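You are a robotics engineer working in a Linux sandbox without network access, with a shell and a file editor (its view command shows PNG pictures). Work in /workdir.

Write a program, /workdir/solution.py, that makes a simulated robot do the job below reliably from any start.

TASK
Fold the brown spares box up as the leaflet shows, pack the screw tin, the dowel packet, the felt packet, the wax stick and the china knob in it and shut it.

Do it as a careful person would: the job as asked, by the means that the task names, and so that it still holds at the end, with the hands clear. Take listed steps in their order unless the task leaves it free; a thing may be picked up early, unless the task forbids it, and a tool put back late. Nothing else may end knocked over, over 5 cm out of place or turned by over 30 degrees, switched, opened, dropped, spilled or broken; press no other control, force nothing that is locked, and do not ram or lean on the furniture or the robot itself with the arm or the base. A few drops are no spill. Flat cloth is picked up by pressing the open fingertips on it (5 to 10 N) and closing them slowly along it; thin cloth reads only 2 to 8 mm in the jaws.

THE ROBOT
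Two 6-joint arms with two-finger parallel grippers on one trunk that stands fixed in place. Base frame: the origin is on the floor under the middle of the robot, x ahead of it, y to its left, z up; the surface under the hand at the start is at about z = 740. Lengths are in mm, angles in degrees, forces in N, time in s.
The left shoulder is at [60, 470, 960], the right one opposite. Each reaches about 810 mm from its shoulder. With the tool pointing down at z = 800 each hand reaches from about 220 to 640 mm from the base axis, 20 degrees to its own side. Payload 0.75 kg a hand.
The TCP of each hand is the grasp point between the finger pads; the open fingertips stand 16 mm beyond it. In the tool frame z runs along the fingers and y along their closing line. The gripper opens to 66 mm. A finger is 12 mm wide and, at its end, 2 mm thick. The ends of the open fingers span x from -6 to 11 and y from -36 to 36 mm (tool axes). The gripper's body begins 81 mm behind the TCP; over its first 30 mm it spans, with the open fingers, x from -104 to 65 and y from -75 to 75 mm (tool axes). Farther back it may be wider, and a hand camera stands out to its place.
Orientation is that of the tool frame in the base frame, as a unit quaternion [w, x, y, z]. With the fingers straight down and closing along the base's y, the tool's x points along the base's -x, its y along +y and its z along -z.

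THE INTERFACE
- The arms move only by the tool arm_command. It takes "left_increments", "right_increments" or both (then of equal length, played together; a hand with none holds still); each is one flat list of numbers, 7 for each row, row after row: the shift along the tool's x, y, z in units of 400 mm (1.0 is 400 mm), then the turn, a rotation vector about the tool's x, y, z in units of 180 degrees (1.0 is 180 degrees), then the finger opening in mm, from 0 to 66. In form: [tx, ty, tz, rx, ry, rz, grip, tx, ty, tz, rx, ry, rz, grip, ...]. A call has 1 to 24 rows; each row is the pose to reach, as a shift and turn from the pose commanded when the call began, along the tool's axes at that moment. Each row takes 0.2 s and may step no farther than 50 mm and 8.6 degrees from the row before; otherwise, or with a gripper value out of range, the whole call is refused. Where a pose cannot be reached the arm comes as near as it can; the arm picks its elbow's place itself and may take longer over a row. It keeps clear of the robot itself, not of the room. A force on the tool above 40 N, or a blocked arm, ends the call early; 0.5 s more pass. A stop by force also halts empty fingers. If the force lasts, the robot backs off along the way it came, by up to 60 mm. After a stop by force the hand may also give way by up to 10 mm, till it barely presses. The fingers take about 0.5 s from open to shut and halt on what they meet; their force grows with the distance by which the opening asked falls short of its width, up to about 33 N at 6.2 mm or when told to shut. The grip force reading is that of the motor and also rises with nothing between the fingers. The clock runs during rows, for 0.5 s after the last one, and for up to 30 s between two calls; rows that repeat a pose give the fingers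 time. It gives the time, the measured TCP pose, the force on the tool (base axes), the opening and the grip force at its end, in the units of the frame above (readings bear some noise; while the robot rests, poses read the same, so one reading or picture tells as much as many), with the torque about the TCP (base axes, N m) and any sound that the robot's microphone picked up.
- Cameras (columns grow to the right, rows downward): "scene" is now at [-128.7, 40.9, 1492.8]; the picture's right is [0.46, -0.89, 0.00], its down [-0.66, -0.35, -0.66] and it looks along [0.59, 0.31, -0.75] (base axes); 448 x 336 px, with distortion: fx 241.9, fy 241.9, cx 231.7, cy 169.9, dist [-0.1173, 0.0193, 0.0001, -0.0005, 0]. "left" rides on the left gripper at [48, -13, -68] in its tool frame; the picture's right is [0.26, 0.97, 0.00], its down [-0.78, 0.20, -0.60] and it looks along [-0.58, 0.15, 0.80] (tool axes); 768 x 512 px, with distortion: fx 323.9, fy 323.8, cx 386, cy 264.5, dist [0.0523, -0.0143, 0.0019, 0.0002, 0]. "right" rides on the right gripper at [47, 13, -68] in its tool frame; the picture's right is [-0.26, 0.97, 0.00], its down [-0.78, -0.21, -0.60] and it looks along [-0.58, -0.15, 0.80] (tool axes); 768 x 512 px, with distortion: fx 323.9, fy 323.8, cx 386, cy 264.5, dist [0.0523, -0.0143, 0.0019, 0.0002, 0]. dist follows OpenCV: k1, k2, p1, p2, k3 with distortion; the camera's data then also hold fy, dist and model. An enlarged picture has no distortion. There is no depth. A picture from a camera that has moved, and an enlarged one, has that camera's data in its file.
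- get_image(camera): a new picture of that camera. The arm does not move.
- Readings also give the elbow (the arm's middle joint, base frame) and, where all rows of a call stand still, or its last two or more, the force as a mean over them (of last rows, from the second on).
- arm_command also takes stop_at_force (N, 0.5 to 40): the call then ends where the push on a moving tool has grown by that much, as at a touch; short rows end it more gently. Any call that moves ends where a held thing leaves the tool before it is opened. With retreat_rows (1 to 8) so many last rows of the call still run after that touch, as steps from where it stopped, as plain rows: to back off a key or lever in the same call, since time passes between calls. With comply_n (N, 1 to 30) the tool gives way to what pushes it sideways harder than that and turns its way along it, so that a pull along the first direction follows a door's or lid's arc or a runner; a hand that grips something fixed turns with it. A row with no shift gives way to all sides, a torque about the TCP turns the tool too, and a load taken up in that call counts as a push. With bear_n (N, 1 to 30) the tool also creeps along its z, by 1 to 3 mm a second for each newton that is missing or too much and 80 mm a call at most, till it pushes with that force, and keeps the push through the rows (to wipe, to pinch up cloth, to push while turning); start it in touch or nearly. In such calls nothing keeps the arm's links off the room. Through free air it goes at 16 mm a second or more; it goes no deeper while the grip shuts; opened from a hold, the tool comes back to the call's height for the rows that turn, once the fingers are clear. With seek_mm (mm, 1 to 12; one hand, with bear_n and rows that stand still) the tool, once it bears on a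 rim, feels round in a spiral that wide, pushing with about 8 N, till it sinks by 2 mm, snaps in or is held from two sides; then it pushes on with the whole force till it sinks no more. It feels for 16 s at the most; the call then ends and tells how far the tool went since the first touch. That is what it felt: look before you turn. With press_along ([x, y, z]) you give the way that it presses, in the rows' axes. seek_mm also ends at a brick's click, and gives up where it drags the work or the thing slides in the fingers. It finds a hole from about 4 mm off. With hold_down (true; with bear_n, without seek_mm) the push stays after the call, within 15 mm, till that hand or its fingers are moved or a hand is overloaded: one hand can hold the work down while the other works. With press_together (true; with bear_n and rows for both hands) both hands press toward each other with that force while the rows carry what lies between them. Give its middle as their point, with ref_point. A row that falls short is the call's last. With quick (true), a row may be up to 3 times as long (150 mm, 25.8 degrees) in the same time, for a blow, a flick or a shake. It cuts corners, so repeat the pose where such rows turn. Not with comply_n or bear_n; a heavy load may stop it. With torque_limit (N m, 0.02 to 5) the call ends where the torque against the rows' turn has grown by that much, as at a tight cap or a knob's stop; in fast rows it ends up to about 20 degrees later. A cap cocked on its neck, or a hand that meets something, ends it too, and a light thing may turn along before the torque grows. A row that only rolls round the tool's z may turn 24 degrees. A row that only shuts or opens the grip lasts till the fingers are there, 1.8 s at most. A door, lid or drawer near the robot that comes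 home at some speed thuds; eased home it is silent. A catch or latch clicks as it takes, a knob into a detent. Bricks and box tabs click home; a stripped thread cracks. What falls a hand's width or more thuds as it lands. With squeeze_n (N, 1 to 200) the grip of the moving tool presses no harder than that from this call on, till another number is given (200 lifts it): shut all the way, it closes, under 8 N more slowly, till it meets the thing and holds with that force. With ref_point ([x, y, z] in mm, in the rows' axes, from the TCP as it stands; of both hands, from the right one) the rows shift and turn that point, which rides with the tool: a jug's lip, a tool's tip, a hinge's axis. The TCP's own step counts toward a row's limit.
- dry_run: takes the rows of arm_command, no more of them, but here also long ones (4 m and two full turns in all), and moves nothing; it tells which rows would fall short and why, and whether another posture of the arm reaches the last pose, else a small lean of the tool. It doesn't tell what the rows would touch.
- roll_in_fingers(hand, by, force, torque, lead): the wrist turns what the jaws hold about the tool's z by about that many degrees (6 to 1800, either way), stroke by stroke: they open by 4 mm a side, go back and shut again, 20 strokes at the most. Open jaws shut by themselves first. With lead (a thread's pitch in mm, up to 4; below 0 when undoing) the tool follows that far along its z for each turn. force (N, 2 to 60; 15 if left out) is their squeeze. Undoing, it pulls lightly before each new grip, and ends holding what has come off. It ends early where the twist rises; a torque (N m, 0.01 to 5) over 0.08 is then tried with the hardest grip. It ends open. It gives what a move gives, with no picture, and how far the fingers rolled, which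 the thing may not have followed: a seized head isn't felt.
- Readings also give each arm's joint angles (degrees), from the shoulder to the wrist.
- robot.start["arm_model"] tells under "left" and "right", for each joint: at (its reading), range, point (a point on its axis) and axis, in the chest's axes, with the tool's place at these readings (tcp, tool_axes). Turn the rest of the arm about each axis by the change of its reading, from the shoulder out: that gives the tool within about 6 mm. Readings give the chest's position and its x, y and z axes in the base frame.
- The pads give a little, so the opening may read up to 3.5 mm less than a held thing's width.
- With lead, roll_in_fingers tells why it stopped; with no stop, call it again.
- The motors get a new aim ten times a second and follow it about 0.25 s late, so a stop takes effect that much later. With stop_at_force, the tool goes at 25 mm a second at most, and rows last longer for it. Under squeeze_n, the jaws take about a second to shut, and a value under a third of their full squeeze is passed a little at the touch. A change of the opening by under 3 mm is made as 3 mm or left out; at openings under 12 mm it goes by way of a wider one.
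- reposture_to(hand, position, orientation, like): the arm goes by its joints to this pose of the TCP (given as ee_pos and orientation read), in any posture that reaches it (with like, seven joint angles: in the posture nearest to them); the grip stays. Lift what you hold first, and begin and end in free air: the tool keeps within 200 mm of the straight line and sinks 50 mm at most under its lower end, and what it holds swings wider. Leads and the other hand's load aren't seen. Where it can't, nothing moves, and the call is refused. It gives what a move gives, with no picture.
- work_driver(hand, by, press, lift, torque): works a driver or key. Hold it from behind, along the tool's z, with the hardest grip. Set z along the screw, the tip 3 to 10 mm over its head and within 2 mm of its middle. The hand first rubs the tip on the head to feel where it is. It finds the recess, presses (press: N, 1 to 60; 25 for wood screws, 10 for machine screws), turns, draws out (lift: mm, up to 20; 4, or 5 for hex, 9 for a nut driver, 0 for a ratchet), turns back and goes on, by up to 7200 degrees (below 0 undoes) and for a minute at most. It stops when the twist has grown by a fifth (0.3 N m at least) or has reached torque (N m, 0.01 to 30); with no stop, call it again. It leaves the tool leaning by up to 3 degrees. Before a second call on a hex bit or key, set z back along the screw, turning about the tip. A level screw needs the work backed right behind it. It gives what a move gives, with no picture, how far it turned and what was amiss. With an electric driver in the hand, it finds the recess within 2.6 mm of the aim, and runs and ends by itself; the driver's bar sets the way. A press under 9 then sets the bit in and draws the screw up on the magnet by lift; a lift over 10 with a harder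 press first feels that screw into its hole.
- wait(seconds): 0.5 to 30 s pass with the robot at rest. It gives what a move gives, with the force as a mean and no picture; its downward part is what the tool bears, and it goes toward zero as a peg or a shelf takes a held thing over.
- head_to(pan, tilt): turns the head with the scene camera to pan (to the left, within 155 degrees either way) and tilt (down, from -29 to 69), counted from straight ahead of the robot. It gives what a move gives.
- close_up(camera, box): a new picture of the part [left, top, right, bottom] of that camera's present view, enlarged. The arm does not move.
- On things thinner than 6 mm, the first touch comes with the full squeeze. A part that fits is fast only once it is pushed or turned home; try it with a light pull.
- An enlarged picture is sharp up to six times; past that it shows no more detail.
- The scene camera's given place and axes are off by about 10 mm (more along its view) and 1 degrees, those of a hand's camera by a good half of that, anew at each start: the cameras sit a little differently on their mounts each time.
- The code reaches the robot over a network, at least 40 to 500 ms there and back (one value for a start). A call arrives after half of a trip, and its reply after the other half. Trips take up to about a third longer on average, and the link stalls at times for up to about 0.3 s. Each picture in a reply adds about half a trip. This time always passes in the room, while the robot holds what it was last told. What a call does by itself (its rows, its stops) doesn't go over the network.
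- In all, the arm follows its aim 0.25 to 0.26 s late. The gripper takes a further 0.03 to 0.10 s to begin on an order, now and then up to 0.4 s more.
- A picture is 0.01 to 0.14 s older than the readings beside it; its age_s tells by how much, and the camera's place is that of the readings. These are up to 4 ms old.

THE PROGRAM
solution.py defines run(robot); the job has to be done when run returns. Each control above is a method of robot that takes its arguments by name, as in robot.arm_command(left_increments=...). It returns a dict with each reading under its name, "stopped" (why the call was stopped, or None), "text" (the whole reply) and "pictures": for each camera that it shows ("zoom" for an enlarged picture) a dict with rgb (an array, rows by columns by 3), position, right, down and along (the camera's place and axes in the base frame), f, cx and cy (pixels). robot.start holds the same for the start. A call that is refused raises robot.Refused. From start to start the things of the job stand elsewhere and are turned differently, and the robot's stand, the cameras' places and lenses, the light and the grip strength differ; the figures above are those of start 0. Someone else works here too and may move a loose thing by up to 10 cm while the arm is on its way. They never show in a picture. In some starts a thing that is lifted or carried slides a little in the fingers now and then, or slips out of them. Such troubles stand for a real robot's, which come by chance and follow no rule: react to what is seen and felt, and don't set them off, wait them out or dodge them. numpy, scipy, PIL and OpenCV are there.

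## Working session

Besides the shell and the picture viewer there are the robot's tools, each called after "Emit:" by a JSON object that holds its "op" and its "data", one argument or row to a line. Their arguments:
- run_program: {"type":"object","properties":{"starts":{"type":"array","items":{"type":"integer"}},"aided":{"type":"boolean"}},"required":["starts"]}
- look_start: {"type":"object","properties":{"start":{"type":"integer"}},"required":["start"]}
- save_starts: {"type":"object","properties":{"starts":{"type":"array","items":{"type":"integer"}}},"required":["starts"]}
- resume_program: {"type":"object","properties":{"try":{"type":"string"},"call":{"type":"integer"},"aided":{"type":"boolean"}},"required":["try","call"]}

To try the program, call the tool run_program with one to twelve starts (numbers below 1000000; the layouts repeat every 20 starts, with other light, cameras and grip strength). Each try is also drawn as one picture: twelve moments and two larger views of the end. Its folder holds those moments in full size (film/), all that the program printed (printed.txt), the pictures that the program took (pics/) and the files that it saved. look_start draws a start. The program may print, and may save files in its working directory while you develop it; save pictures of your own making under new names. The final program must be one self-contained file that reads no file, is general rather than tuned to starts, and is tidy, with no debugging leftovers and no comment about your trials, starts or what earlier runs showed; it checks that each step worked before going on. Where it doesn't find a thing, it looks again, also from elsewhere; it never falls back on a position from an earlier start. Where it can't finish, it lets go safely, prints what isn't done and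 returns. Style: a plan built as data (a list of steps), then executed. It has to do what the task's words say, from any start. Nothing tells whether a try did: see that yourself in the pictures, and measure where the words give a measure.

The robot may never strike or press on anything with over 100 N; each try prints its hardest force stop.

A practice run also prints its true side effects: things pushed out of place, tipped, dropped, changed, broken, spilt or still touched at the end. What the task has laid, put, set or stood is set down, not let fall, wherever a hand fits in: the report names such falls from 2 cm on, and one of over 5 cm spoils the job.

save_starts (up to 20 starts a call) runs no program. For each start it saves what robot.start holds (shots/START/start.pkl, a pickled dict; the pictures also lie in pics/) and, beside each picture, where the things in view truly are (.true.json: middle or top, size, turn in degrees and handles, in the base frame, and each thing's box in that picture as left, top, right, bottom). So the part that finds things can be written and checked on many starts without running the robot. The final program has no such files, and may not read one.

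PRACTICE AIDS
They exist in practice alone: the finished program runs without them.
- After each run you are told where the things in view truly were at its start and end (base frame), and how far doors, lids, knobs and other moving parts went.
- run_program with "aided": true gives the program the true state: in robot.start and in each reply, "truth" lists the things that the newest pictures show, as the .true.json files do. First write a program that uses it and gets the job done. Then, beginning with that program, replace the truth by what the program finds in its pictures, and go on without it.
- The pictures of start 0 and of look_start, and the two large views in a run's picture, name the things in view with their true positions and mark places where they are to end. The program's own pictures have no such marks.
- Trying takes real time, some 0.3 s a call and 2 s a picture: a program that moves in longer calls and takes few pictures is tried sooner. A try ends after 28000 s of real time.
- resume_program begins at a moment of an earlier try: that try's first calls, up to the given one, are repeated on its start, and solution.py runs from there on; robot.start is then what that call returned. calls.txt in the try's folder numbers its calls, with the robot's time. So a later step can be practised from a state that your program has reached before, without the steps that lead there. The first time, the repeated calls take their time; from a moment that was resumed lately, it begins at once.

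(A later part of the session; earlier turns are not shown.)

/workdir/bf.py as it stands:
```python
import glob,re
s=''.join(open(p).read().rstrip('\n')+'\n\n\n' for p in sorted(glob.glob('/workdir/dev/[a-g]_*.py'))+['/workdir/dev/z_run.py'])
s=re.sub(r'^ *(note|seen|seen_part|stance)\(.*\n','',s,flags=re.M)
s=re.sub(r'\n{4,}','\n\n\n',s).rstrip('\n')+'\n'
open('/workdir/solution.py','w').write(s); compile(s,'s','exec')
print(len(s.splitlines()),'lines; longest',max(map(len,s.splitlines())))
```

```bash
cd /workdir; python3 bf.py; python3 -m pyflakes solution.py 2>&1 | head; cat dev/a_base.py dev/f_zpack.py
```

```text
1776 lines; longest 130
python3.13: No module named pyflakes
"""Folds the spares box, packs the five parts in it and shuts it.

Lengths are in mm, angles in degrees, forces in N. Poses are 4 x 4 matrices in the robot's base frame.
"""
import copy
import itertools
import math
import re

import cv2
import numpy as np
from scipy.ndimage import gaussian_filter1d
from scipy.optimize import least_squares
from scipy.spatial.transform import Rotation

TABLE = 740.0
X, Y, Z = np.eye(3)


class Trouble(Exception):
    """A step can't go on as planned."""


# ---------------------------------------------------------------- geometry

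def cs(a):
    return math.cos(math.radians(a)), math.sin(math.radians(a))


def heading(a):
    return np.array(cs(a))


def bearing(v):
    return math.degrees(math.atan2(v[1], v[0]))


def wrapped(a, period=360):
    return (a + period / 2) % period - period / 2


def rx(a):
    c, s = cs(a)
    return np.array([[1, 0, 0], [0, c, -s], [0, s, c]])


def ry(a):
    c, s = cs(a)
    return np.array([[c, 0, s], [0, 1, 0], [-s, 0, c]])


def rz(a):
    c, s = cs(a)
    return np.array([[c, -s, 0], [s, c, 0], [0, 0, 1]])


def unit(v):
    v = np.asarray(v, float)
    return v / np.maximum(np.linalg.norm(v, axis=-1, keepdims=True), 1e-9)


def dot(a, b):
    return (a * b).sum(-1)


def rotvec(R):
    return np.degrees(Rotation.from_matrix(R).as_rotvec())


def from_rotvec(v):
    return Rotation.from_rotvec(np.radians(v)).as_matrix()


def frame(z, y):
    z = unit(z)
    y = unit(np.asarray(y, float) - z * (z @ y))
    return np.column_stack([np.cross(y, z), y, z])


def pose(R, p=(0, 0, 0)):
    T = np.eye(4)
    T[:3, :3], T[:3, 3] = R, p
    return T


def inv(T):
    return pose(T[:3, :3].T, -T[:3, :3].T @ T[:3, 3])


def apply(T, P):
    return np.asarray(P, float) @ T[:3, :3].T + T[:3, 3]


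def at(R, point, target):
    """The pose with the axes R that brings one of its points to the target."""
    return pose(R, np.asarray(target, float) - R @ np.asarray(point, float))


def moved(T, shift):
    return pose(T[:3, :3], T[:3, 3] + shift)


def nudge(x):
    return pose(from_rotvec(x[:3]), x[3:6])


def blend(A, B, s):
    turn = rotvec(A[:3, :3].T @ B[:3, :3])
    return pose(A[:3, :3] @ from_rotvec(s * turn), A[:3, 3] + s * (B[:3, 3] - A[:3, 3]))


def gap(A, B):
    """Distance and angle between two poses."""
    return np.linalg.norm(A[:3, 3] - B[:3, 3]), np.linalg.norm(rotvec(A[:3, :3].T @ B[:3, :3]))


def yaw_of(T):
    return bearing(T[:2, 0])


def in_polygon(polygon, P):
    a = np.asarray(polygon, float)
    b = np.roll(a, -1, 0)
    x, y = P[:, :1], P[:, 1:2]
    left = x < a[:, 0] + (y - a[:, 1]) * (b[:, 0] - a[:, 0]) / (b[:, 1] - a[:, 1] + 1e-9)
    return (((a[:, 1] > y) != (b[:, 1] > y)) & left).sum(1) % 2 == 1


# ---------------------------------------------------------------- packing

GRASP_HEIGHT = TABLE + TRAY_FLOOR + 1.5
OVER_PARTS, OVER_WALLS = 36, 66
GENTLE_GRIP = 8
# Where each part goes in the box, with its length toward the lid.
SPOTS = {'screw tin': (-38, 36), 'dowel packet': (46, 31), 'felt packet': (-43, -40), 'wax stick': (2, 0),
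         'china knob': (45, -44)}


def walls_of(box):
    return Part('walls', box.x, box.y, box.yaw)


def clearance(T, opening, things):
    """The least level distance between the fingers and the things that stand as high as they do."""
    corners = [finger_corners(opening, sign, back)[4:] for sign in (-1, 1) for back in (0, 5, 12, 20, 35, 52)]
    P = apply(T, np.concatenate(corners + [(C + np.roll(C, 1, 0)) / 2 for C in corners]))
    return min([thing.distance(P)[P[:, 2] < thing.pose[2, 3] + thing.top + 2].min(initial=99) for thing in things] + [99])


def reaches_down(arm, T):
    return arm.room(T, moved(T, Z * (OVER_WALLS + 10))) > 4


def best_grasp(arm, part, things, most_pitch):
    """The hand's pose and opening that take the part across its width, as upright and as clear of the rest as can be."""
    turns = range(0, 360, 15 if part.round else 90 if part.length == part.width else 180)
    options = []
    for turn, pitch, spare in itertools.product(turns, range(-most_pitch, most_pitch + 1, 5), (16, 9)):
        R = rz(part.yaw + turn) @ ry(pitch) @ DOWN
        T, opening = at(R, TIP, (part.x, part.y, GRASP_HEIGHT + .1 * abs(pitch))), min(OPEN, part.width + spare)
        twist = abs(wrapped(part.yaw + turn + 50))
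        if twist < 100 and reaches_down(arm, T):
            room = clearance(T, opening, things)
            options.append((3 * min(room, 4) + spare / 2 - abs(pitch) / 2 - twist / 40, T, opening))
    return max(options, key=lambda option: option[0])[1:] if options else None


def free_spot(part, box, packed):
    """The part as it should lie in the box: at its own spot, or else at the nearest one that is free."""
    def cost(spot):
        there = part.placed(*apply(box.pose, spot)[:2], box.yaw - 90)
        hand = at(rz(there.yaw) @ DOWN, TIP, (there.x, there.y, GRASP_HEIGHT))
        room = min([clearance(hand, part.width + 8, packed)]
                   + [64 - abs(spot[0]) - part.width / 2, 61 - abs(spot[1]) - part.length / 2]
                   + [other.distance(there.ring()).min() for other in packed]
                   + [there.distance(other.ring()).min() for other in packed])
        return math.dist(spot[:2], SPOTS[part.name]) - 40 * min(room, 0), there
    return min(map(cost, grid(88, 4) + (*SPOTS[part.name], 0)), key=lambda result: result[0])[1]


def nearer_spot(part, things):
    """The part at a free place that is better to reach."""
    def cost(there):
        room = min(thing.distance(there.ring()).min() for thing in things)
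        return np.linalg.norm(there.pose[:3, 3] - shoulder('left')) - 30 * min(room, 16)
    return min((part.placed(part.x + dx, part.y + dy, part.yaw) for dx, dy, _ in grid(60, 6) + (-50, 70, 0)), key=cost)


def lies_in(part, box):
    """Whether the part is in the box and out of the way of the lid's wings and flap."""
    return (np.abs(apply(inv(box.pose), part.ring())[:, :2]) < (82, 69)).all()


def setting_down(grasp, goal):
    """The hand's pose that sets what it took at the grasp down as the goal lies."""
    R = rz(goal.yaw + 90 - bearing(grasp[:2, 1])) @ grasp[:3, :3]
    return at(R, TIP, (goal.x, goal.y, apply(grasp, TIP)[2] - 1))


def pick_up(arm, part, grasp, opening):
    """From above the grasp: goes down, closes gently and lifts the part over the others."""
    arm.path([(moved(grasp, Z * 30), opening)], mm=15, hold=0)
    arm.path([grasp], mm=8)
    if arm.now[2, 3] > grasp[2, 3] + 6:
        raise Trouble(f'the fingers met something above the {part.name}')
    arm.close(grasp, GENTLE_GRIP)
    note(arm, 'held%.0f' % arm.width)
    if arm.width < 12:
        raise Trouble(f'the {part.name} is not between the fingers')
    arm.carrying = True


def carry(arm, grasp, goal, walls):
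    """Takes what is held to the goal, as low as the way allows, and sets it down."""
    held, way = arm.width, [blend(grasp, goal, f) for f in np.linspace(0, 1, 17)]
    near = np.array([walls.distance(T[:3, 3]) < 75 for T in way])
    arm.path([moved(T, Z * (OVER_WALLS if high else OVER_PARTS)) for T, high in zip(way, near)], mm=20, hold=0)
    if arm.width < held - 8:
        raise Slipped('the hand is empty')
    arm.path([moved(goal, Z * 12)], mm=12, hold=0)
    arm.path([goal], mm=4)
    arm.carrying = False
    arm.path([(goal, min(OPEN, arm.width + 10))], hold=3, squeeze_n=FULL_GRIP)
    arm.path([moved(goal, Z * 25), moved(goal, Z * 90)], mm=12, hold=0)


def tray_shift(tray, box, edge):
    """How far the tray can be drawn toward the left shoulder before the table ends or the box is in the way."""
    def gain(shift):
        ring = tray.ring() + shift
        free = ring[:, 0].min() > min(edge + 15, tray.ring()[:, 0].min() - 1) and ring[:, 1].max() < box.y - HALF_V - 35
        return -np.linalg.norm(tray.pose[:3, 3] + shift - shoulder('left')) - .2 * np.linalg.norm(shift) - 999 * (not free)
    return max(grid(70, 5) + (-60, 70, 0), key=gain)


def slide_tray(arm, tray, shift, things):
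    """Slides the tray by its rim, held where the pull goes most nearly through its middle."""
    options = []
    for turn, along in itertools.product(range(0, 360, 90), range(-100, 101, 5)):
        half, out = np.roll([tray.length / 2, tray.width / 2], turn // 90), rz(tray.yaw + turn)
        arm_of = out @ (half[0] - 2, along, 0)
        T = at(rz(wrapped(tray.yaw + turn + 140, 180) - 50) @ DOWN, TIP, (*(tray.pose[:3, 3] + arm_of)[:2], GRASP_HEIGHT - .8))
        if abs(along) < half[1] - 20 and reaches_down(arm, T) and reaches_down(arm, moved(T, shift)):
            room = min(clearance(T, 20, things), 5)
            options.append((20 * room - np.linalg.norm(np.cross(arm_of, unit(shift))), T))
    if not options:
        raise Trouble("the tray's rim is out of reach")
    T = max(options, key=lambda option: option[0])[1]
    arm.travel(moved(T, Z * 40), 20)
    arm.path([T], mm=8, squeeze_n=FULL_GRIP)
    arm.close(T, FULL_GRIP)
    note(arm, 'rim%.1f' % arm.width)
    arm.path([moved(T, shift)], mm=10)
    arm.path([(arm.aim, 20)], hold=2)
    arm.rise(70)
```

```bash
cd /workdir; cat dev/e_zparts.py; sed -n 90,142p dev/d_see.py
```

```text
# ---------------------------------------------------------------- finding the parts

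TRAY_FLOOR = 4.0
# Length, width and corner radius; the heights of the upright sides' foot and top;
# hue, its spread, the least saturation, and the least brightness as a share of the table's.
SHAPES = {
    'screw tin': (49, 49, 24.5, 0, 19, (3, 12, 60, .4)),
    'dowel packet': (60, 34, 0, 0, 18, (120, 45, 25, .3)),
    'felt packet': (40, 40, 0, 0, 17, (217, 25, 25, .3)),
    'wax stick': (62, 22, 0, 0, 17, (30, 10, 75, .75)),
    'china knob': (33, 33, 16.5, 17, 21, None),
    'tray': (250, 200, 10, 4, 6, None),
    'walls': (193, 160, 0, 0, 53, None),
}
HOLLOW = ('tray', 'walls')


class Part:
    """A thing with upright sides that stands on the tray, or about as high."""

    def __init__(self, name, x, y, yaw=0.0):
        self.name, self.x, self.y, self.yaw = name, x, y, yaw
        self.length, self.width, self.radius, self.foot, self.top, self.colour = SHAPES[name]
        self.round = self.length == 2 * self.radius
        self.pose = pose(rz(yaw), (x, y, TABLE + TRAY_FLOOR))

    def placed(self, x, y, yaw):
        return Part(self.name, x, y, yaw)

    def ring(self, height=0.0):
        half = np.array([self.length, self.width]) / 2 - self.radius
        angles = np.arange(7.5, 360, 15) if self.radius else (45, 135, 225, 315)
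        return apply(self.pose, [(*(np.sign(heading(a)) * half + self.radius * heading(a)), height) for a in angles])

    def distance(self, P):
        """How far points lie from the thing (from its rim if it is hollow), seen from above."""
        d = np.abs(apply(inv(self.pose), P)[..., :2]) - (np.array([self.length, self.width]) / 2 - self.radius)
        outside = np.linalg.norm(np.maximum(d, 0), axis=-1) + np.minimum(d.max(-1), 0) - self.radius
        return np.abs(outside + 2) - 2 if self.name in HOLLOW else outside

    def edges(self, view):
        """Points on the silhouette in a view, their normals in the picture, and that none is of card against table."""
        C, camera = np.concatenate([self.ring(self.foot), self.ring(self.top)]), view.camera
        hull = C[cv2.convexHull(view.pixels(C, camera).astype(np.float32), returnPoints=False)[:, 0]]
        P, along = [], []
        for a, b in zip(hull, np.roll(hull, -1, 0)):
            n = math.ceil(np.linalg.norm(b - a) / 5)
            P += [a + (b - a) * (i + .5) / n for i in range(n)]
            along += [unit(b - a)] * n
        P = np.array(P)
        normal = unit(view.pixels(P + .2 * np.array(along), camera) - view.pixels(P, camera))[:, ::-1] * [1, -1]
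        return P, normal, np.zeros(len(P), bool)

    def tint(self, view):
        """How much each pixel has the part's colour, from 0 to 1."""
        hue, saturation, value = cv2.split(cv2.cvtColor(blurred(view.rgb, 1), cv2.COLOR_RGB2HSV).astype(np.float32))
        if not self.colour:
            return np.clip((70 - saturation) / 25, 0, 1) * np.clip((value - blurred(value, 25) + 12) / 16, 0, 1)
        middle, spread, palest, darkest = self.colour
        bright = np.clip((value / np.percentile(value, 90) - darkest) / .15, 0, 1)
        return (np.abs(wrapped(2 * hue - middle)) < spread) * np.clip((saturation - palest) / 25, 0, 1) * bright


def mean_seen(views, P, value):
    """The mean of a measure over the points along P's first axis, in the views that show them."""
    total, count = 0, 1e-3 + .3 * len(P)
    for i, view in enumerate(views):
        uv = view.pixels(P)
        clear = sample(view.clear, uv)
        total, count = total + (value(i, uv) * clear).sum(0), count + clear.sum(0)
    return total / count


def outline_seen(views, part):
    """The share of the part's silhouette that the views bear out."""
    hits, tried = 0, 0
    for view in views:
        P, normal, bare = part.edges(view)
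        uv = view.pixels(P)
        hits += view.nearest_edge(uv, normal, 2.5, bare)[1].sum()
        tried += (sample(view.clear, uv) > .99).sum()
    return hits / max(tried, .6 * len(P) * min(2, len(views)))


def find_part(views, near, reach, others=()):
    """Looks for a part round a place. Gives it, and how sure that is from 0 to 1."""
    tints = [near.tint(view) for view in views]
    shifts = grid(reach, 3)
    spots = near.pose[:3, 3] + Z * near.top + shifts
    patch = grid(10, 5)[:, None]
    halo = (near.length / 2 + 10) * np.array([[(*heading(a), 0)] for a in range(0, 360, 20)])

    def coloured(P):
        return mean_seen(views, P, lambda i, uv: sample(tints[i], uv))

    def marked(i, uv):
        return np.linalg.norm(sample(views[i].smoothed(1.5), uv)[..., 2:], axis=-1)
    score = coloured(patch + spots)
    if near.round:
        score *= np.clip(place_scores(views, near, shifts, 3) / 20, 0, None)
    else:
        score *= np.clip(1 - 2 * coloured(halo + spots), .2, 1)
    for other in others:
        score[other.distance(spots) < near.width / 2 - 4] = 0
        if other.name == 'tray':
            score[~in_polygon(other.ring()[:, :2], spots)] *= .5
    best = (near, 0)
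    for _ in range(6):
        spot = spots[score.argmax()]
        score[np.linalg.norm(spots - spot, axis=1) < 30] = 0
        part = search_place(views, near.placed(*spot[:2], 0), 21, [0] if near.round else np.arange(0, 180, 7.5), 3)
        part = search_place(views, part, 3, [0] if near.round else np.arange(-4, 5, 2), 1)
        top = patch + apply(part.pose, Z * part.top)
        sure = outline_seen(views, part) * min(1, 4 * coloured(top)[0])
        sure *= all(other.distance(part.pose[:3, 3]) > part.width / 2 - 6 for other in others)
        if not part.colour:
            sure *= np.clip(1.4 - 2 * mean_seen(views, (top + top.mean(0)) / 2, marked)[0], 0, 1)
        best = max(best, (part, sure), key=lambda result: result[1])
    return best


def find_tray(views, near, reach):
    """Finds the tray by its edges, then sets its outline where its grey meets the table's yellow."""
    tray = search_place(views, near, reach, np.arange(0, 180, 4), 8)
    shifts, turns = grid(12, 1), np.arange(-4, 4.1, .5)
    score = np.zeros((len(turns), len(shifts)))
    for view in views:
        yellow = view.log[..., 0] - view.log[..., 2]
        for i, turn in enumerate(turns):
            P, normal, _ = tray.placed(tray.x, tray.y, tray.yaw + turn).edges(view)
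            uv, aside = view.pixels(P[::2, None] + shifts), 2 * normal[::2, None]
            contrast = np.clip(sample(yellow, uv + aside) - sample(yellow, uv - aside), -.2, .2)
            score[i] += (contrast * sample(view.clear, uv)).sum(0)
    i, j = np.unravel_index(score.argmax(), score.shape)
    tray = tray.placed(tray.x + shifts[j, 0], tray.y + shifts[j, 1], tray.yaw + turns[i])
    return tray, outline_seen(views, tray)


        peak = (strength > np.roll(strength, 1, 1)) & (strength >= np.roll(strength, -1, 1)) & (np.abs(steps) <= reach)
        k = (peak * np.minimum(strength, .06) * np.exp(-.7 * (steps / reach) ** 2)).argmax(1).clip(1, len(steps) - 2)
        a, b, c = (strength[np.arange(len(uv)), k + i] for i in (-1, 0, 1))
        found = peak[np.arange(len(uv)), k] & (b > .012) & (a != 0) & (c != 0)
        return steps[k] + .25 * (a - c) / np.minimum(a - 2 * b + c, -1e-6), found


def finger_outline(width, mount):
    """Points on the outline of the fingers as their camera sees them, and the outline's direction there."""
    points, ways = [], []
    for sign in (-1, 1):
        C = finger_corners(width, sign, 40)
        P = apply(inv(mount), C)
        xy = (P[:, :2] / P[:, 2:]).astype(np.float32)
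        hull = cv2.convexHull(xy, returnPoints=False)[:, 0]
        for a, b in zip(hull, np.roll(hull, -1)):
            if min(a, b) < 4:
                n = int(np.linalg.norm(xy[a] - xy[b]) * (108 if max(a, b) < 4 else 40))
                points += [C[a] + (C[b] - C[a]) * f for f in np.linspace(0, 1, n + 2)[1:-1]]
                ways += [unit(C[b] - C[a])] * n
    return np.array(points), np.array(ways)


def finger_edges(view, mount, reach):
    """Outline points of the fingers, with the places and normals of the dark edges found for them."""
    P, D = finger_outline(view.width, mount)
    uv = view.pixels(P, mount)
    normal = unit(view.pixels(P + .2 * D, mount) - uv)[:, ::-1] * [1, -1]
    steps = np.arange(-reach - 2, reach + 2.1, .5)
    line = np.exp(sample(view.log, uv[:, None] + normal[:, None] * steps[:, None])).mean(2)
    slope = np.where(np.roll(line, 6, 1) < 105, 2 * gaussian_filter1d(line, 2, axis=1, order=1), 0)[:, 4:-4]
    k = slope.argmax(1)
    inside = ((uv > reach + 8) & (uv < np.array(view.rgb.shape[1::-1]) - reach - 8)).all(1)
    i = np.flatnonzero((slope.max(1) > 8) & inside & (k > 0) & (k < slope.shape[1] - 1))
    a, b, c = (slope[i, k[i] + j] for j in (-1, 0, 1))
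    offset = steps[4:-4][k[i]] + .25 * (a - c) / np.minimum(a - 2 * b + c, -1e-6)
    return P[i], uv[i] + normal[i] * offset[:, None], normal[i]


def fit_mount(name, views):
    """How the camera truly sits on the hand, from where the fingers show at several openings."""
    x, spread = np.zeros(6), np.array([.8, .8, .8, 8, 8, 20])
    for reach in (40, 25, 12, 6, 3):
        found = [finger_edges(view, MOUNT[name] @ nudge(x), reach) for view in views]

        def misses(x):
            mount = MOUNT[name] @ nudge(x)
            return np.concatenate([dot(view.pixels(P, mount) - uv, normal)
                                   for view, (P, uv, normal) in zip(views, found)] + [x / spread])
        x = least_squares(misses, x, loss='cauchy', f_scale=reach / 5).x
    return MOUNT[name] @ nudge(x)
```

Emit:
{"op": "run_program", "data": {
  "starts": [201,203,210,212,215,202,204,205,206,208,211,213]
}}

```text
start 201: the program ran to its end; ended at 2453 s after 1344 calls; force stops 0; side effects: none; picture: runs/105_start201/film.png
truly, at the start (base frame, mm): brown spares box middle [451.0, 396.0, 741.0], turned 6.0 degrees; screw tin middle [453.0, 96.0, 753.0], turned -96.0 degrees; brown spares box inside top [451.0, 397.0, 743.0], turned 6.0 degrees; dowel packet middle [359.0, 80.0, 753.0], turned -90.0 degrees; felt packet middle [442.0, 12.0, 752.0], turned -104.0 degrees; wax stick middle [347.0, -35.0, 752.0], turned -101.0 degrees; china knob middle [437.0, -66.0, 756.0], turned -96.0 degrees; brown spares box left side middle [328.0, 383.0, 741.0], turned to 0.0 degrees (shut 90.0, open 0.0); brown spares box left front ear middle [339.0, 276.0, 741.0], turned to -0.0 degrees (shut 90.0, open 0.0); brown spares box front wall middle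 [463.0, 287.0, 741.0], turned to -0.0 degrees (shut 90.0, open 0.0); brown spares box wall top middle [466.0, 256.0, 741.0], turned to -0.0 degrees (shut 90.0, open 0.0); brown spares box left back ear middle [317.0, 490.0, 741.0], turned to 0.0 degrees (shut 90.0, open 0.0); flat grey tray middle [399.0, 18.0, 745.0], turned -96.0 degrees; brown spares box inner wall middle [469.0, 226.0, 741.0], turned to -0.0 degrees (shut 90.0, open 0.0); brown spares box back wall middle [440.0, 504.0, 741.0], turned to -0.0 degrees (shut 90.0, open 0.0); brown spares box right side middle [575.0, 408.0, 741.0], turned to 0.0 degrees (shut 90.0, open 0.0)
truly, at the end (base frame, mm): brown spares box left lid wing middle [354.0, 426.0, 773.0], turned to 90.3 degrees (shut 90.0, open 0.0); brown spares box lid middle [446.0, 427.0, 795.0], turned to 93.1 degrees (shut 90.0, open 0.0); brown spares box back wall middle [447.0, 503.0, 769.0], turned to 88.2 degrees (shut 90.0, open 0.0); brown spares box left side middle [349.0, 422.0, 769.0], turned to 89.5 degrees (shut 90.0, open 0.0); brown spares box wall top middle [444.0, 342.0, 796.0], turned to 91.5 degrees (shut 90.0, open 0.0); brown spares box lid flap middle [444.0, 350.0, 770.0], turned to 86.8 degrees (shut 90.0, open 0.0); brown spares box inner wall middle [444.0, 346.0, 769.0], turned to 87.7 degrees (shut 90.0, open 0.0); brown spares box right lid wing middle [538.0, 422.0, 773.0], turned to 89.7 degrees (shut 90.0, open 0.0); brown spares box front wall middle [444.0, 338.0, 769.0], turned to 89.5 degrees (shut 90.0, open 0.0); brown spares box right side middle [542.0, 418.0, 769.0], turned to 89.5 degrees (shut 90.0, open 0.0)
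truly, parts that move: brown spares box left side turns from 90 (shut) to 0 (open) degrees: 0 at the start, 0 to 149.9 on the way, 89.5 at the end; brown spares box left front ear turns from 90 (shut) to 0 (open) degrees: -0 at the start, -40.1 to 146.1 on the way, 89.6 at the end; brown spares box front wall turns from 90 (shut) to 0 (open) degrees: -0 at the start, -0.1 to 112.2 on the way, 89.5 at the end; brown spares box wall top turns from 90 (shut) to 0 (open) degrees: -0 at the start, -0 to 150.8 on the way, 91.5 at the end; brown spares box left back ear turns from 90 (shut) to 0 (open) degrees: 0 at the start, -40.1 to 141.9 on the way, 89.5 at the end; brown spares box inner wall turns from 90 (shut) to 0 (open) degrees: -0 at the start, -1.3 to 108.6 on the way, 87.7 at the end; brown spares box back wall turns from 90 (shut) to 0 (open) degrees: -0 at the start, -1.4 to 88.2 on the way, 88.2 at the end; brown spares box right side turns from 90 (shut) to 0 (open) degrees: 0 at the start, 0 to 151.1 on the way, 89.5 at the end
The box is folded, packed and shut.

start 203: the program ran to its end; ended at 2345 s after 1363 calls; force stops 0; side effects: none; picture: runs/105_start203/film.png
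truly, at the start (base frame, mm): brown spares box middle [455.0, 399.0, 741.0], turned -17.0 degrees; screw tin middle [462.0, 111.0, 753.0], turned -85.0 degrees; brown spares box inside top [456.0, 400.0, 743.0], turned -17.0 degrees; dowel packet middle [373.0, 78.0, 753.0], turned -79.0 degrees; felt packet middle [468.0, 27.0, 752.0], turned -93.0 degrees; wax stick middle [384.0, -38.0, 752.0], turned -90.0 degrees; china knob middle [477.0, -51.0, 756.0], turned -85.0 degrees; flat grey tray middle [424.0, 24.0, 745.0], turned -85.0 degrees; brown spares box left front ear middle [305.0, 331.0, 741.0], turned to -0.0 degrees (shut 90.0, open 0.0); brown spares box inner wall middle [406.0, 235.0, 741.0], turned to -0.0 degrees (shut 90.0, open 0.0); brown spares box wall top middle [415.0, 264.0, 741.0], turned to -0.0 degrees (shut 90.0, open 0.0); brown spares box front wall middle [424.0, 294.0, 741.0], turned to -0.0 degrees (shut 90.0, open 0.0); brown spares box left side middle [336.0, 434.0, 741.0], turned to 0.0 degrees (shut 90.0, open 0.0); brown spares box right front ear middle [543.0, 260.0, 741.0], turned to -0.0 degrees (shut 90.0, open 0.0); brown spares box left back ear middle [367.0, 537.0, 741.0], turned to 0.0 degrees (shut 90.0, open 0.0); brown spares box right side middle [574.0, 363.0, 741.0], turned to 0.0 degrees (shut 90.0, open 0.0)
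truly, at the end (base frame, mm): brown spares box lid middle [447.0, 425.0, 797.0], turned to 92.1 degrees (shut 90.0, open 0.0); brown spares box left lid wing middle [354.0, 423.0, 776.0], turned to 88.1 degrees (shut 90.0, open 0.0); brown spares box back wall middle [449.0, 500.0, 769.0], turned to 87.7 degrees (shut 90.0, open 0.0); brown spares box left side middle [350.0, 420.0, 769.0], turned to 89.7 degrees (shut 90.0, open 0.0); brown spares box wall top middle [445.0, 339.0, 796.0], turned to 94.5 degrees (shut 90.0, open 0.0); brown spares box lid flap middle [445.0, 347.0, 774.0], turned to 87.6 degrees (shut 90.0, open 0.0); brown spares box inner wall middle [445.0, 343.0, 769.0], turned to 84.7 degrees (shut 90.0, open 0.0); brown spares box front wall middle [445.0, 336.0, 769.0], turned to 89.5 degrees (shut 90.0, open 0.0); brown spares box right side middle [543.0, 415.0, 769.0], turned to 89.7 degrees (shut 90.0, open 0.0)
truly, parts that move: brown spares box left front ear turns from 90 (shut) to 0 (open) degrees: -0 at the start, -39.5 to 152.9 on the way, 89.6 at the end; brown spares box inner wall turns from 90 (shut) to 0 (open) degrees: -0 at the start, -2.1 to 108.4 on the way, 84.7 at the end; brown spares box wall top turns from 90 (shut) to 0 (open) degrees: -0 at the start, -0.1 to 151.3 on the way, 94.5 at the end; brown spares box front wall turns from 90 (shut) to 0 (open) degrees: -0 at the start, -0.1 to 111.8 on the way, 89.5 at the end; brown spares box left side turns from 90 (shut) to 0 (open) degrees: 0 at the start, 0 to 149.7 on the way, 89.7 at the end; brown spares box right front ear turns from 90 (shut) to 0 (open) degrees: -0 at the start, -27.2 to 153.1 on the way, 89.6 at the end; brown spares box left back ear turns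 from 90 (shut) to 0 (open) degrees: 0 at the start, -39.4 to 143.4 on the way, 89.5 at the end; brown spares box right side turns from 90 (shut) to 0 (open) degrees: 0 at the start, 0 to 148 on the way, 89.7 at the end
Backing off: the dowel packet is not between the fingers
The box is folded, packed and shut.

start 210: the program ran to its end; ended at 2658 s after 1631 calls; force stops 0; side effects: none; picture: runs/105_start210/film.png
truly, at the start (base frame, mm): brown spares box middle [448.0, 405.0, 741.0], turned -8.0 degrees; screw tin middle [403.0, -66.0, 753.0], turned 92.0 degrees; brown spares box inside top [448.0, 407.0, 743.0], turned -8.0 degrees; dowel packet middle [495.0, -38.0, 753.0], turned 98.0 degrees; felt packet middle [403.0, 19.0, 752.0], turned 84.0 degrees; wax stick middle [491.0, 78.0, 752.0], turned 87.0 degrees; china knob middle [398.0, 97.0, 756.0], turned 92.0 degrees; flat grey tray middle [447.0, 18.0, 745.0], turned 92.0 degrees; brown spares box left front ear middle [309.0, 317.0, 741.0], turned to -0.0 degrees (shut 90.0, open 0.0); brown spares box left side middle [325.0, 423.0, 741.0], turned to 0.0 degrees (shut 90.0, open 0.0); brown spares box inner wall middle [423.0, 236.0, 741.0], turned to -0.0 degrees (shut 90.0, open 0.0); brown spares box front wall middle [432.0, 297.0, 741.0], turned to -0.0 degrees (shut 90.0, open 0.0); brown spares box wall top middle [427.0, 266.0, 741.0], turned to -0.0 degrees (shut 90.0, open 0.0); brown spares box left back ear middle [341.0, 530.0, 741.0], turned to 0.0 degrees (shut 90.0, open 0.0); brown spares box back wall middle [464.0, 513.0, 741.0], turned to -0.0 degrees (shut 90.0, open 0.0); brown spares box right front ear middle [555.0, 280.0, 741.0],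 turned to -0.0 degrees (shut 90.0, open 0.0)
truly, at the end (base frame, mm): brown spares box left lid wing middle [360.0, 429.0, 774.0], turned to 89.2 degrees (shut 90.0, open 0.0); brown spares box lid middle [452.0, 434.0, 795.0], turned to 93.2 degrees (shut 90.0, open 0.0); brown spares box left side middle [356.0, 425.0, 769.0], turned to 89.7 degrees (shut 90.0, open 0.0); brown spares box back wall middle [451.0, 509.0, 769.0], turned to 87.8 degrees (shut 90.0, open 0.0); brown spares box wall top middle [454.0, 348.0, 796.0], turned to 94.6 degrees (shut 90.0, open 0.0); brown spares box lid flap middle [454.0, 356.0, 771.0], turned to 86.6 degrees (shut 90.0, open 0.0); brown spares box inner wall middle [454.0, 352.0, 769.0], turned to 84.6 degrees (shut 90.0, open 0.0); brown spares box right lid wing middle [544.0, 432.0, 774.0], turned to 90.3 degrees (shut 90.0, open 0.0); brown spares box front wall middle [454.0, 345.0, 769.0], turned to 89.5 degrees (shut 90.0, open 0.0); brown spares box right side middle [549.0, 428.0, 769.0], turned to 89.7 degrees (shut 90.0, open 0.0)
truly, parts that move: brown spares box left front ear turns from 90 (shut) to 0 (open) degrees: -0 at the start, -53.5 to 154.7 on the way, 89.6 at the end; brown spares box left side turns from 90 (shut) to 0 (open) degrees: 0 at the start, 0 to 153.5 on the way, 89.7 at the end; brown spares box inner wall turns from 90 (shut) to 0 (open) degrees: -0 at the start, -3.5 to 108.1 on the way, 84.6 at the end; brown spares box front wall turns from 90 (shut) to 0 (open) degrees: -0 at the start, -0.6 to 117.2 on the way, 89.5 at the end; brown spares box wall top turns from 90 (shut) to 0 (open) degrees: -0 at the start, -0 to 151.1 on the way, 94.6 at the end; brown spares box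 left back ear turns from 90 (shut) to 0 (open) degrees: 0 at the start, -53.5 to 144.7 on the way, 89.5 at the end; brown spares box back wall turns from 90 (shut) to 0 (open) degrees: -0 at the start, -5.9 to 87.8 on the way, 87.8 at the end; brown spares box right front ear turns from 90 (shut) to 0 (open) degrees: -0 at the start, -25.8 to 155.6 on the way, 89.6 at the end
Backing off: stopped in row 5 (left hand): the held thing left the tool; the commanded pose is now the measured one
The box is folded, packed and shut.

start 212: the program ran to its end; ended at 2252 s after 1329 calls; force stops 0; side effects: none; picture: runs/105_start212/film.png
truly, at the start (base frame, mm): brown spares box middle [468.0, 365.0, 741.0], turned 10.0 degrees; screw tin middle [551.0, -50.0, 753.0], turned -173.0 degrees; brown spares box inside top [467.0, 367.0, 743.0], turned 10.0 degrees; dowel packet middle [515.0, 38.0, 753.0], turned -167.0 degrees; felt packet middle [467.0, -59.0, 752.0], turned 179.0 degrees; wax stick middle [400.0, 23.0, 752.0], turned -178.0 degrees; china knob middle [389.0, -71.0, 756.0], turned -173.0 degrees; flat grey tray middle [463.0, -15.0, 745.0], turned -173.0 degrees; brown spares box left front ear middle [365.0, 237.0, 741.0], turned to -0.0 degrees (shut 90.0, open 0.0); brown spares box left side middle [346.0, 343.0, 741.0], turned to 0.0 degrees (shut 90.0, open 0.0); brown spares box front wall middle [488.0, 258.0, 741.0], turned to -0.0 degrees (shut 90.0, open 0.0); brown spares box wall top middle [493.0, 227.0, 741.0], turned to -0.0 degrees (shut 90.0, open 0.0); brown spares box inner wall middle [499.0, 198.0, 741.0], turned to -0.0 degrees (shut 90.0, open 0.0); brown spares box left back ear middle [326.0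, 449.0, 741.0], turned to 0.0 degrees (shut 90.0, open 0.0)
truly, at the end (base frame, mm): brown spares box back wall middle [450.0, 458.0, 769.0], turned to 87.7 degrees (shut 90.0, open 0.0); brown spares box left lid wing middle [358.0, 378.0, 775.0], turned to 88.1 degrees (shut 90.0, open 0.0); brown spares box lid middle [451.0, 383.0, 796.0], turned to 92.4 degrees (shut 90.0, open 0.0); brown spares box left side middle [354.0, 374.0, 769.0], turned to 89.6 degrees (shut 90.0, open 0.0); brown spares box wall top middle [452.0, 297.0, 796.0], turned to 92.4 degrees (shut 90.0, open 0.0); brown spares box right lid wing middle [543.0, 380.0, 775.0], turned to 89.6 degrees (shut 90.0, open 0.0); brown spares box lid flap middle [452.0, 305.0, 773.0], turned to 87.4 degrees (shut 90.0, open 0.0); brown spares box right side middle [548.0, 377.0, 769.0], turned to 89.5 degrees (shut 90.0, open 0.0); brown spares box inner wall middle [452.0, 301.0, 769.0], turned to 86.8 degrees (shut 90.0, open 0.0); brown spares box front wall middle [452.0, 294.0, 769.0], turned to 89.5 degrees (shut 90.0, open 0.0)
truly, parts that move: brown spares box left front ear turns from 90 (shut) to 0 (open) degrees: -0 at the start, -43 to 147.9 on the way, 89.6 at the end; brown spares box left side turns from 90 (shut) to 0 (open) degrees: 0 at the start, 0 to 150.5 on the way, 89.6 at the end; brown spares box front wall turns from 90 (shut) to 0 (open) degrees: -0 at the start, -0.1 to 108.7 on the way, 89.5 at the end; brown spares box wall top turns from 90 (shut) to 0 (open) degrees: -0 at the start, -0 to 152.1 on the way, 92.4 at the end; brown spares box inner wall turns from 90 (shut) to 0 (open) degrees: -0 at the start, -1.4 to 107.8 on the way, 86.8 at the end; brown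 spares box left back ear turns from 90 (shut) to 0 (open) degrees: 0 at the start, -42.9 to 145.7 on the way, 89.5 at the end; brown spares box back wall turns from 90 (shut) to 0 (open) degrees: -0 at the start, -2 to 87.7 on the way, 87.7 at the end; brown spares box left lid wing turns from 90 (shut) to 0 (open) degrees: 0 at the start, 0 to 155.5 on the way, 88.1 at the end
The box is folded, packed and shut.

start 215: the program ran to its end; ended at 2641 s after 1743 calls; force stops 0; side effects: none; picture: runs/105_start215/film.png
truly, at the start (base frame, mm): brown spares box middle [437.0, 340.0, 741.0], turned 16.0 degrees; screw tin middle [521.0, 59.0, 753.0], turned -96.0 degrees; brown spares box inside top [436.0, 341.0, 743.0], turned 16.0 degrees; dowel packet middle [427.0, 44.0, 753.0], turned -90.0 degrees; felt packet middle [511.0, -25.0, 752.0], turned -104.0 degrees; wax stick middle [416.0, -72.0, 752.0], turned -101.0 degrees; china knob middle [505.0, -103.0, 756.0], turned -96.0 degrees; flat grey tray middle [467.0, -19.0, 745.0], turned -96.0 degrees; brown spares box left front ear middle [347.0, 203.0, 741.0], turned to -0.0 degrees (shut 90.0, open 0.0); brown spares box left side middle [317.0, 306.0, 741.0], turned to 0.0 degrees (shut 90.0, open 0.0); brown spares box front wall middle [467.0, 235.0, 741.0], turned to -0.0 degrees (shut 90.0, open 0.0); brown spares box wall top middle [475.0, 205.0, 741.0], turned to -0.0 degrees (shut 90.0, open 0.0); brown spares box inner wall middle [483.0, 176.0, 741.0], turned to -0.0 degrees (shut 90.0, open 0.0); brown spares box left back ear middle [288.0, 410.0, 741.0], turned to 0.0 degrees (shut 90.0, open 0.0); brown spares box back wall middle [407.0, 445.0, 741.0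], turned to -0.0 degrees (shut 90.0, open 0.0); brown spares box right front ear middle [585.0, 270.0, 741.0], turned to -0.0 degrees (shut 90.0, open 0.0)
truly, at the end (base frame, mm): brown spares box back wall middle [452.0, 438.0, 769.0], turned to 87.7 degrees (shut 90.0, open 0.0); brown spares box left lid wing middle [358.0, 359.0, 775.0], turned to 88.1 degrees (shut 90.0, open 0.0); brown spares box lid middle [451.0, 362.0, 797.0], turned to 92.2 degrees (shut 90.0, open 0.0); brown spares box left side middle [354.0, 356.0, 769.0], turned to 89.5 degrees (shut 90.0, open 0.0); brown spares box wall top middle [450.0, 276.0, 796.0], turned to 92.8 degrees (shut 90.0, open 0.0); brown spares box right lid wing middle [544.0, 358.0, 775.0], turned to 88.5 degrees (shut 90.0, open 0.0); brown spares box lid flap middle [450.0, 285.0, 774.0], turned to 87.6 degrees (shut 90.0, open 0.0); brown spares box right side middle [548.0, 354.0, 769.0], turned to 89.5 degrees (shut 90.0, open 0.0); brown spares box inner wall middle [450.0, 280.0, 769.0], turned to 86.5 degrees (shut 90.0, open 0.0); brown spares box front wall middle [450.0, 273.0, 769.0], turned to 89.5 degrees (shut 90.0, open 0.0)
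truly, parts that move: brown spares box left front ear turns from 90 (shut) to 0 (open) degrees: -0 at the start, -45.2 to 150.1 on the way, 89.6 at the end; brown spares box left side turns from 90 (shut) to 0 (open) degrees: 0 at the start, 0 to 151.2 on the way, 89.5 at the end; brown spares box front wall turns from 90 (shut) to 0 (open) degrees: -0 at the start, -0.4 to 111.7 on the way, 89.5 at the end; brown spares box wall top turns from 90 (shut) to 0 (open) degrees: -0 at the start, -0 to 149.1 on the way, 92.8 at the end; brown spares box inner wall turns from 90 (shut) to 0 (open) degrees: -0 at the start, -2.6 to 106.6 on the way, 86.5 at the end; brown spares box left back ear turns from 90 (shut) to 0 (open) degrees: 0 at the start, -45.2 to 146.1 on the way, 89.5 at the end; brown spares box back wall turns from 90 (shut) to 0 (open) degrees: -0 at the start, -1.4 to 87.7 on the way, 87.7 at the end; brown spares box right front ear turns from 90 (shut) to 0 (open) degrees: -0 at the start, -30.8 to 150.1 on the way, 89.6 at the end
The box is folded, packed and shut.

start 202: the program ran to its end; ended at 3001 s after 1510 calls; force stops 0; side effects: none; picture: runs/105_start202/film.png
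truly, at the start (base frame, mm): brown spares box middle [432.0, 387.0, 741.0], turned -5.0 degrees; screw tin middle [475.0, -79.0, 753.0], turned 132.0 degrees; brown spares box inside top [432.0, 389.0, 743.0], turned -5.0 degrees; dowel packet middle [527.0, 1.0, 753.0], turned 138.0 degrees; felt packet middle [420.0, -14.0, 752.0], turned 124.0 degrees; wax stick middle [450.0, 88.0, 752.0], turned 127.0 degrees; china knob middle [366.0, 43.0, 756.0], turned 132.0 degrees; flat grey tray middle [454.0, 14.0, 745.0], turned 132.0 degrees; brown spares box left front ear middle [299.0, 290.0, 741.0], turned to -0.0 degrees (shut 90.0, open 0.0); brown spares box left side middle [308.0, 397.0, 741.0], turned to 0.0 degrees (shut 90.0, open 0.0); brown spares box front wall middle [423.0, 278.0, 741.0], turned to -0.0 degrees (shut 90.0, open 0.0); brown spares box wall top middle [420.0, 248.0, 741.0], turned to -0.0 degrees (shut 90.0, open 0.0); brown spares box inner wall middle [418.0, 217.0, 741.0], turned to -0.0 degrees (shut 90.0, open 0.0); brown spares box left back ear middle [317.0, 504.0, 741.0], turned to 0.0 degrees (shut 90.0, open 0.0); brown spares box back wall middle [441.0, 496.0, 741.0], turned to -0.0 degrees (shut 90.0, open 0.0); brown spares box right front ear middle [547.0, 270.0, 741.0], turned to -0.0 degrees (shut 90.0, open 0.0)
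truly, at the end (base frame, mm): brown spares box lid middle [447.0, 410.0, 796.0], turned to 92.2 degrees (shut 90.0, open 0.0); brown spares box back wall middle [448.0, 486.0, 769.0], turned to 88.3 degrees (shut 90.0, open 0.0); brown spares box left lid wing middle [355.0, 408.0, 775.0], turned to 88.1 degrees (shut 90.0, open 0.0); brown spares box left side middle [350.0, 405.0, 769.0], turned to 89.3 degrees (shut 90.0, open 0.0); brown spares box wall top middle [446.0, 325.0, 797.0], turned to 87.9 degrees (shut 90.0, open 0.0); brown spares box lid flap middle [446.0, 333.0, 772.0], turned to 87.7 degrees (shut 90.0, open 0.0); brown spares box right lid wing middle [539.0, 406.0, 775.0], turned to 89.3 degrees (shut 90.0, open 0.0); brown spares box front wall middle [446.0, 322.0, 769.0], turned to 89.5 degrees (shut 90.0, open 0.0); brown spares box right side middle [544.0, 403.0, 769.0], turned to 89.3 degrees (shut 90.0, open 0.0)
truly, parts that move: brown spares box left front ear turns from 90 (shut) to 0 (open) degrees: -0 at the start, -31.9 to 149.9 on the way, 89.6 at the end; brown spares box left side turns from 90 (shut) to 0 (open) degrees: 0 at the start, 0 to 147.8 on the way, 89.3 at the end; brown spares box front wall turns from 90 (shut) to 0 (open) degrees: -0 at the start, -0.1 to 105.1 on the way, 89.5 at the end; brown spares box wall top turns from 90 (shut) to 0 (open) degrees: -0 at the start, -0 to 141 on the way, 87.9 at the end; brown spares box inner wall turns from 90 (shut) to 0 (open) degrees: -0 at the start, -0 to 105.4 on the way, 91.4 at the end; brown spares box left back ear turns from 90 (shut) to 0 (open) degrees: 0 at the start, -31.8 to 141 on the way, 89.5 at the end; brown spares box back wall turns from 90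 (shut) to 0 (open) degrees: -0 at the start, -0.1 to 88.3 on the way, 88.3 at the end; brown spares box right front ear turns from 90 (shut) to 0 (open) degrees: -0 at the start, -32.8 to 150 on the way, 89.6 at the end
The box is folded, packed and shut.

start 204: the program ran to its end; ended at 3023 s after 1869 calls; force stops 1, the hardest at 40 N; side effects: none; picture: runs/105_start204/film.png
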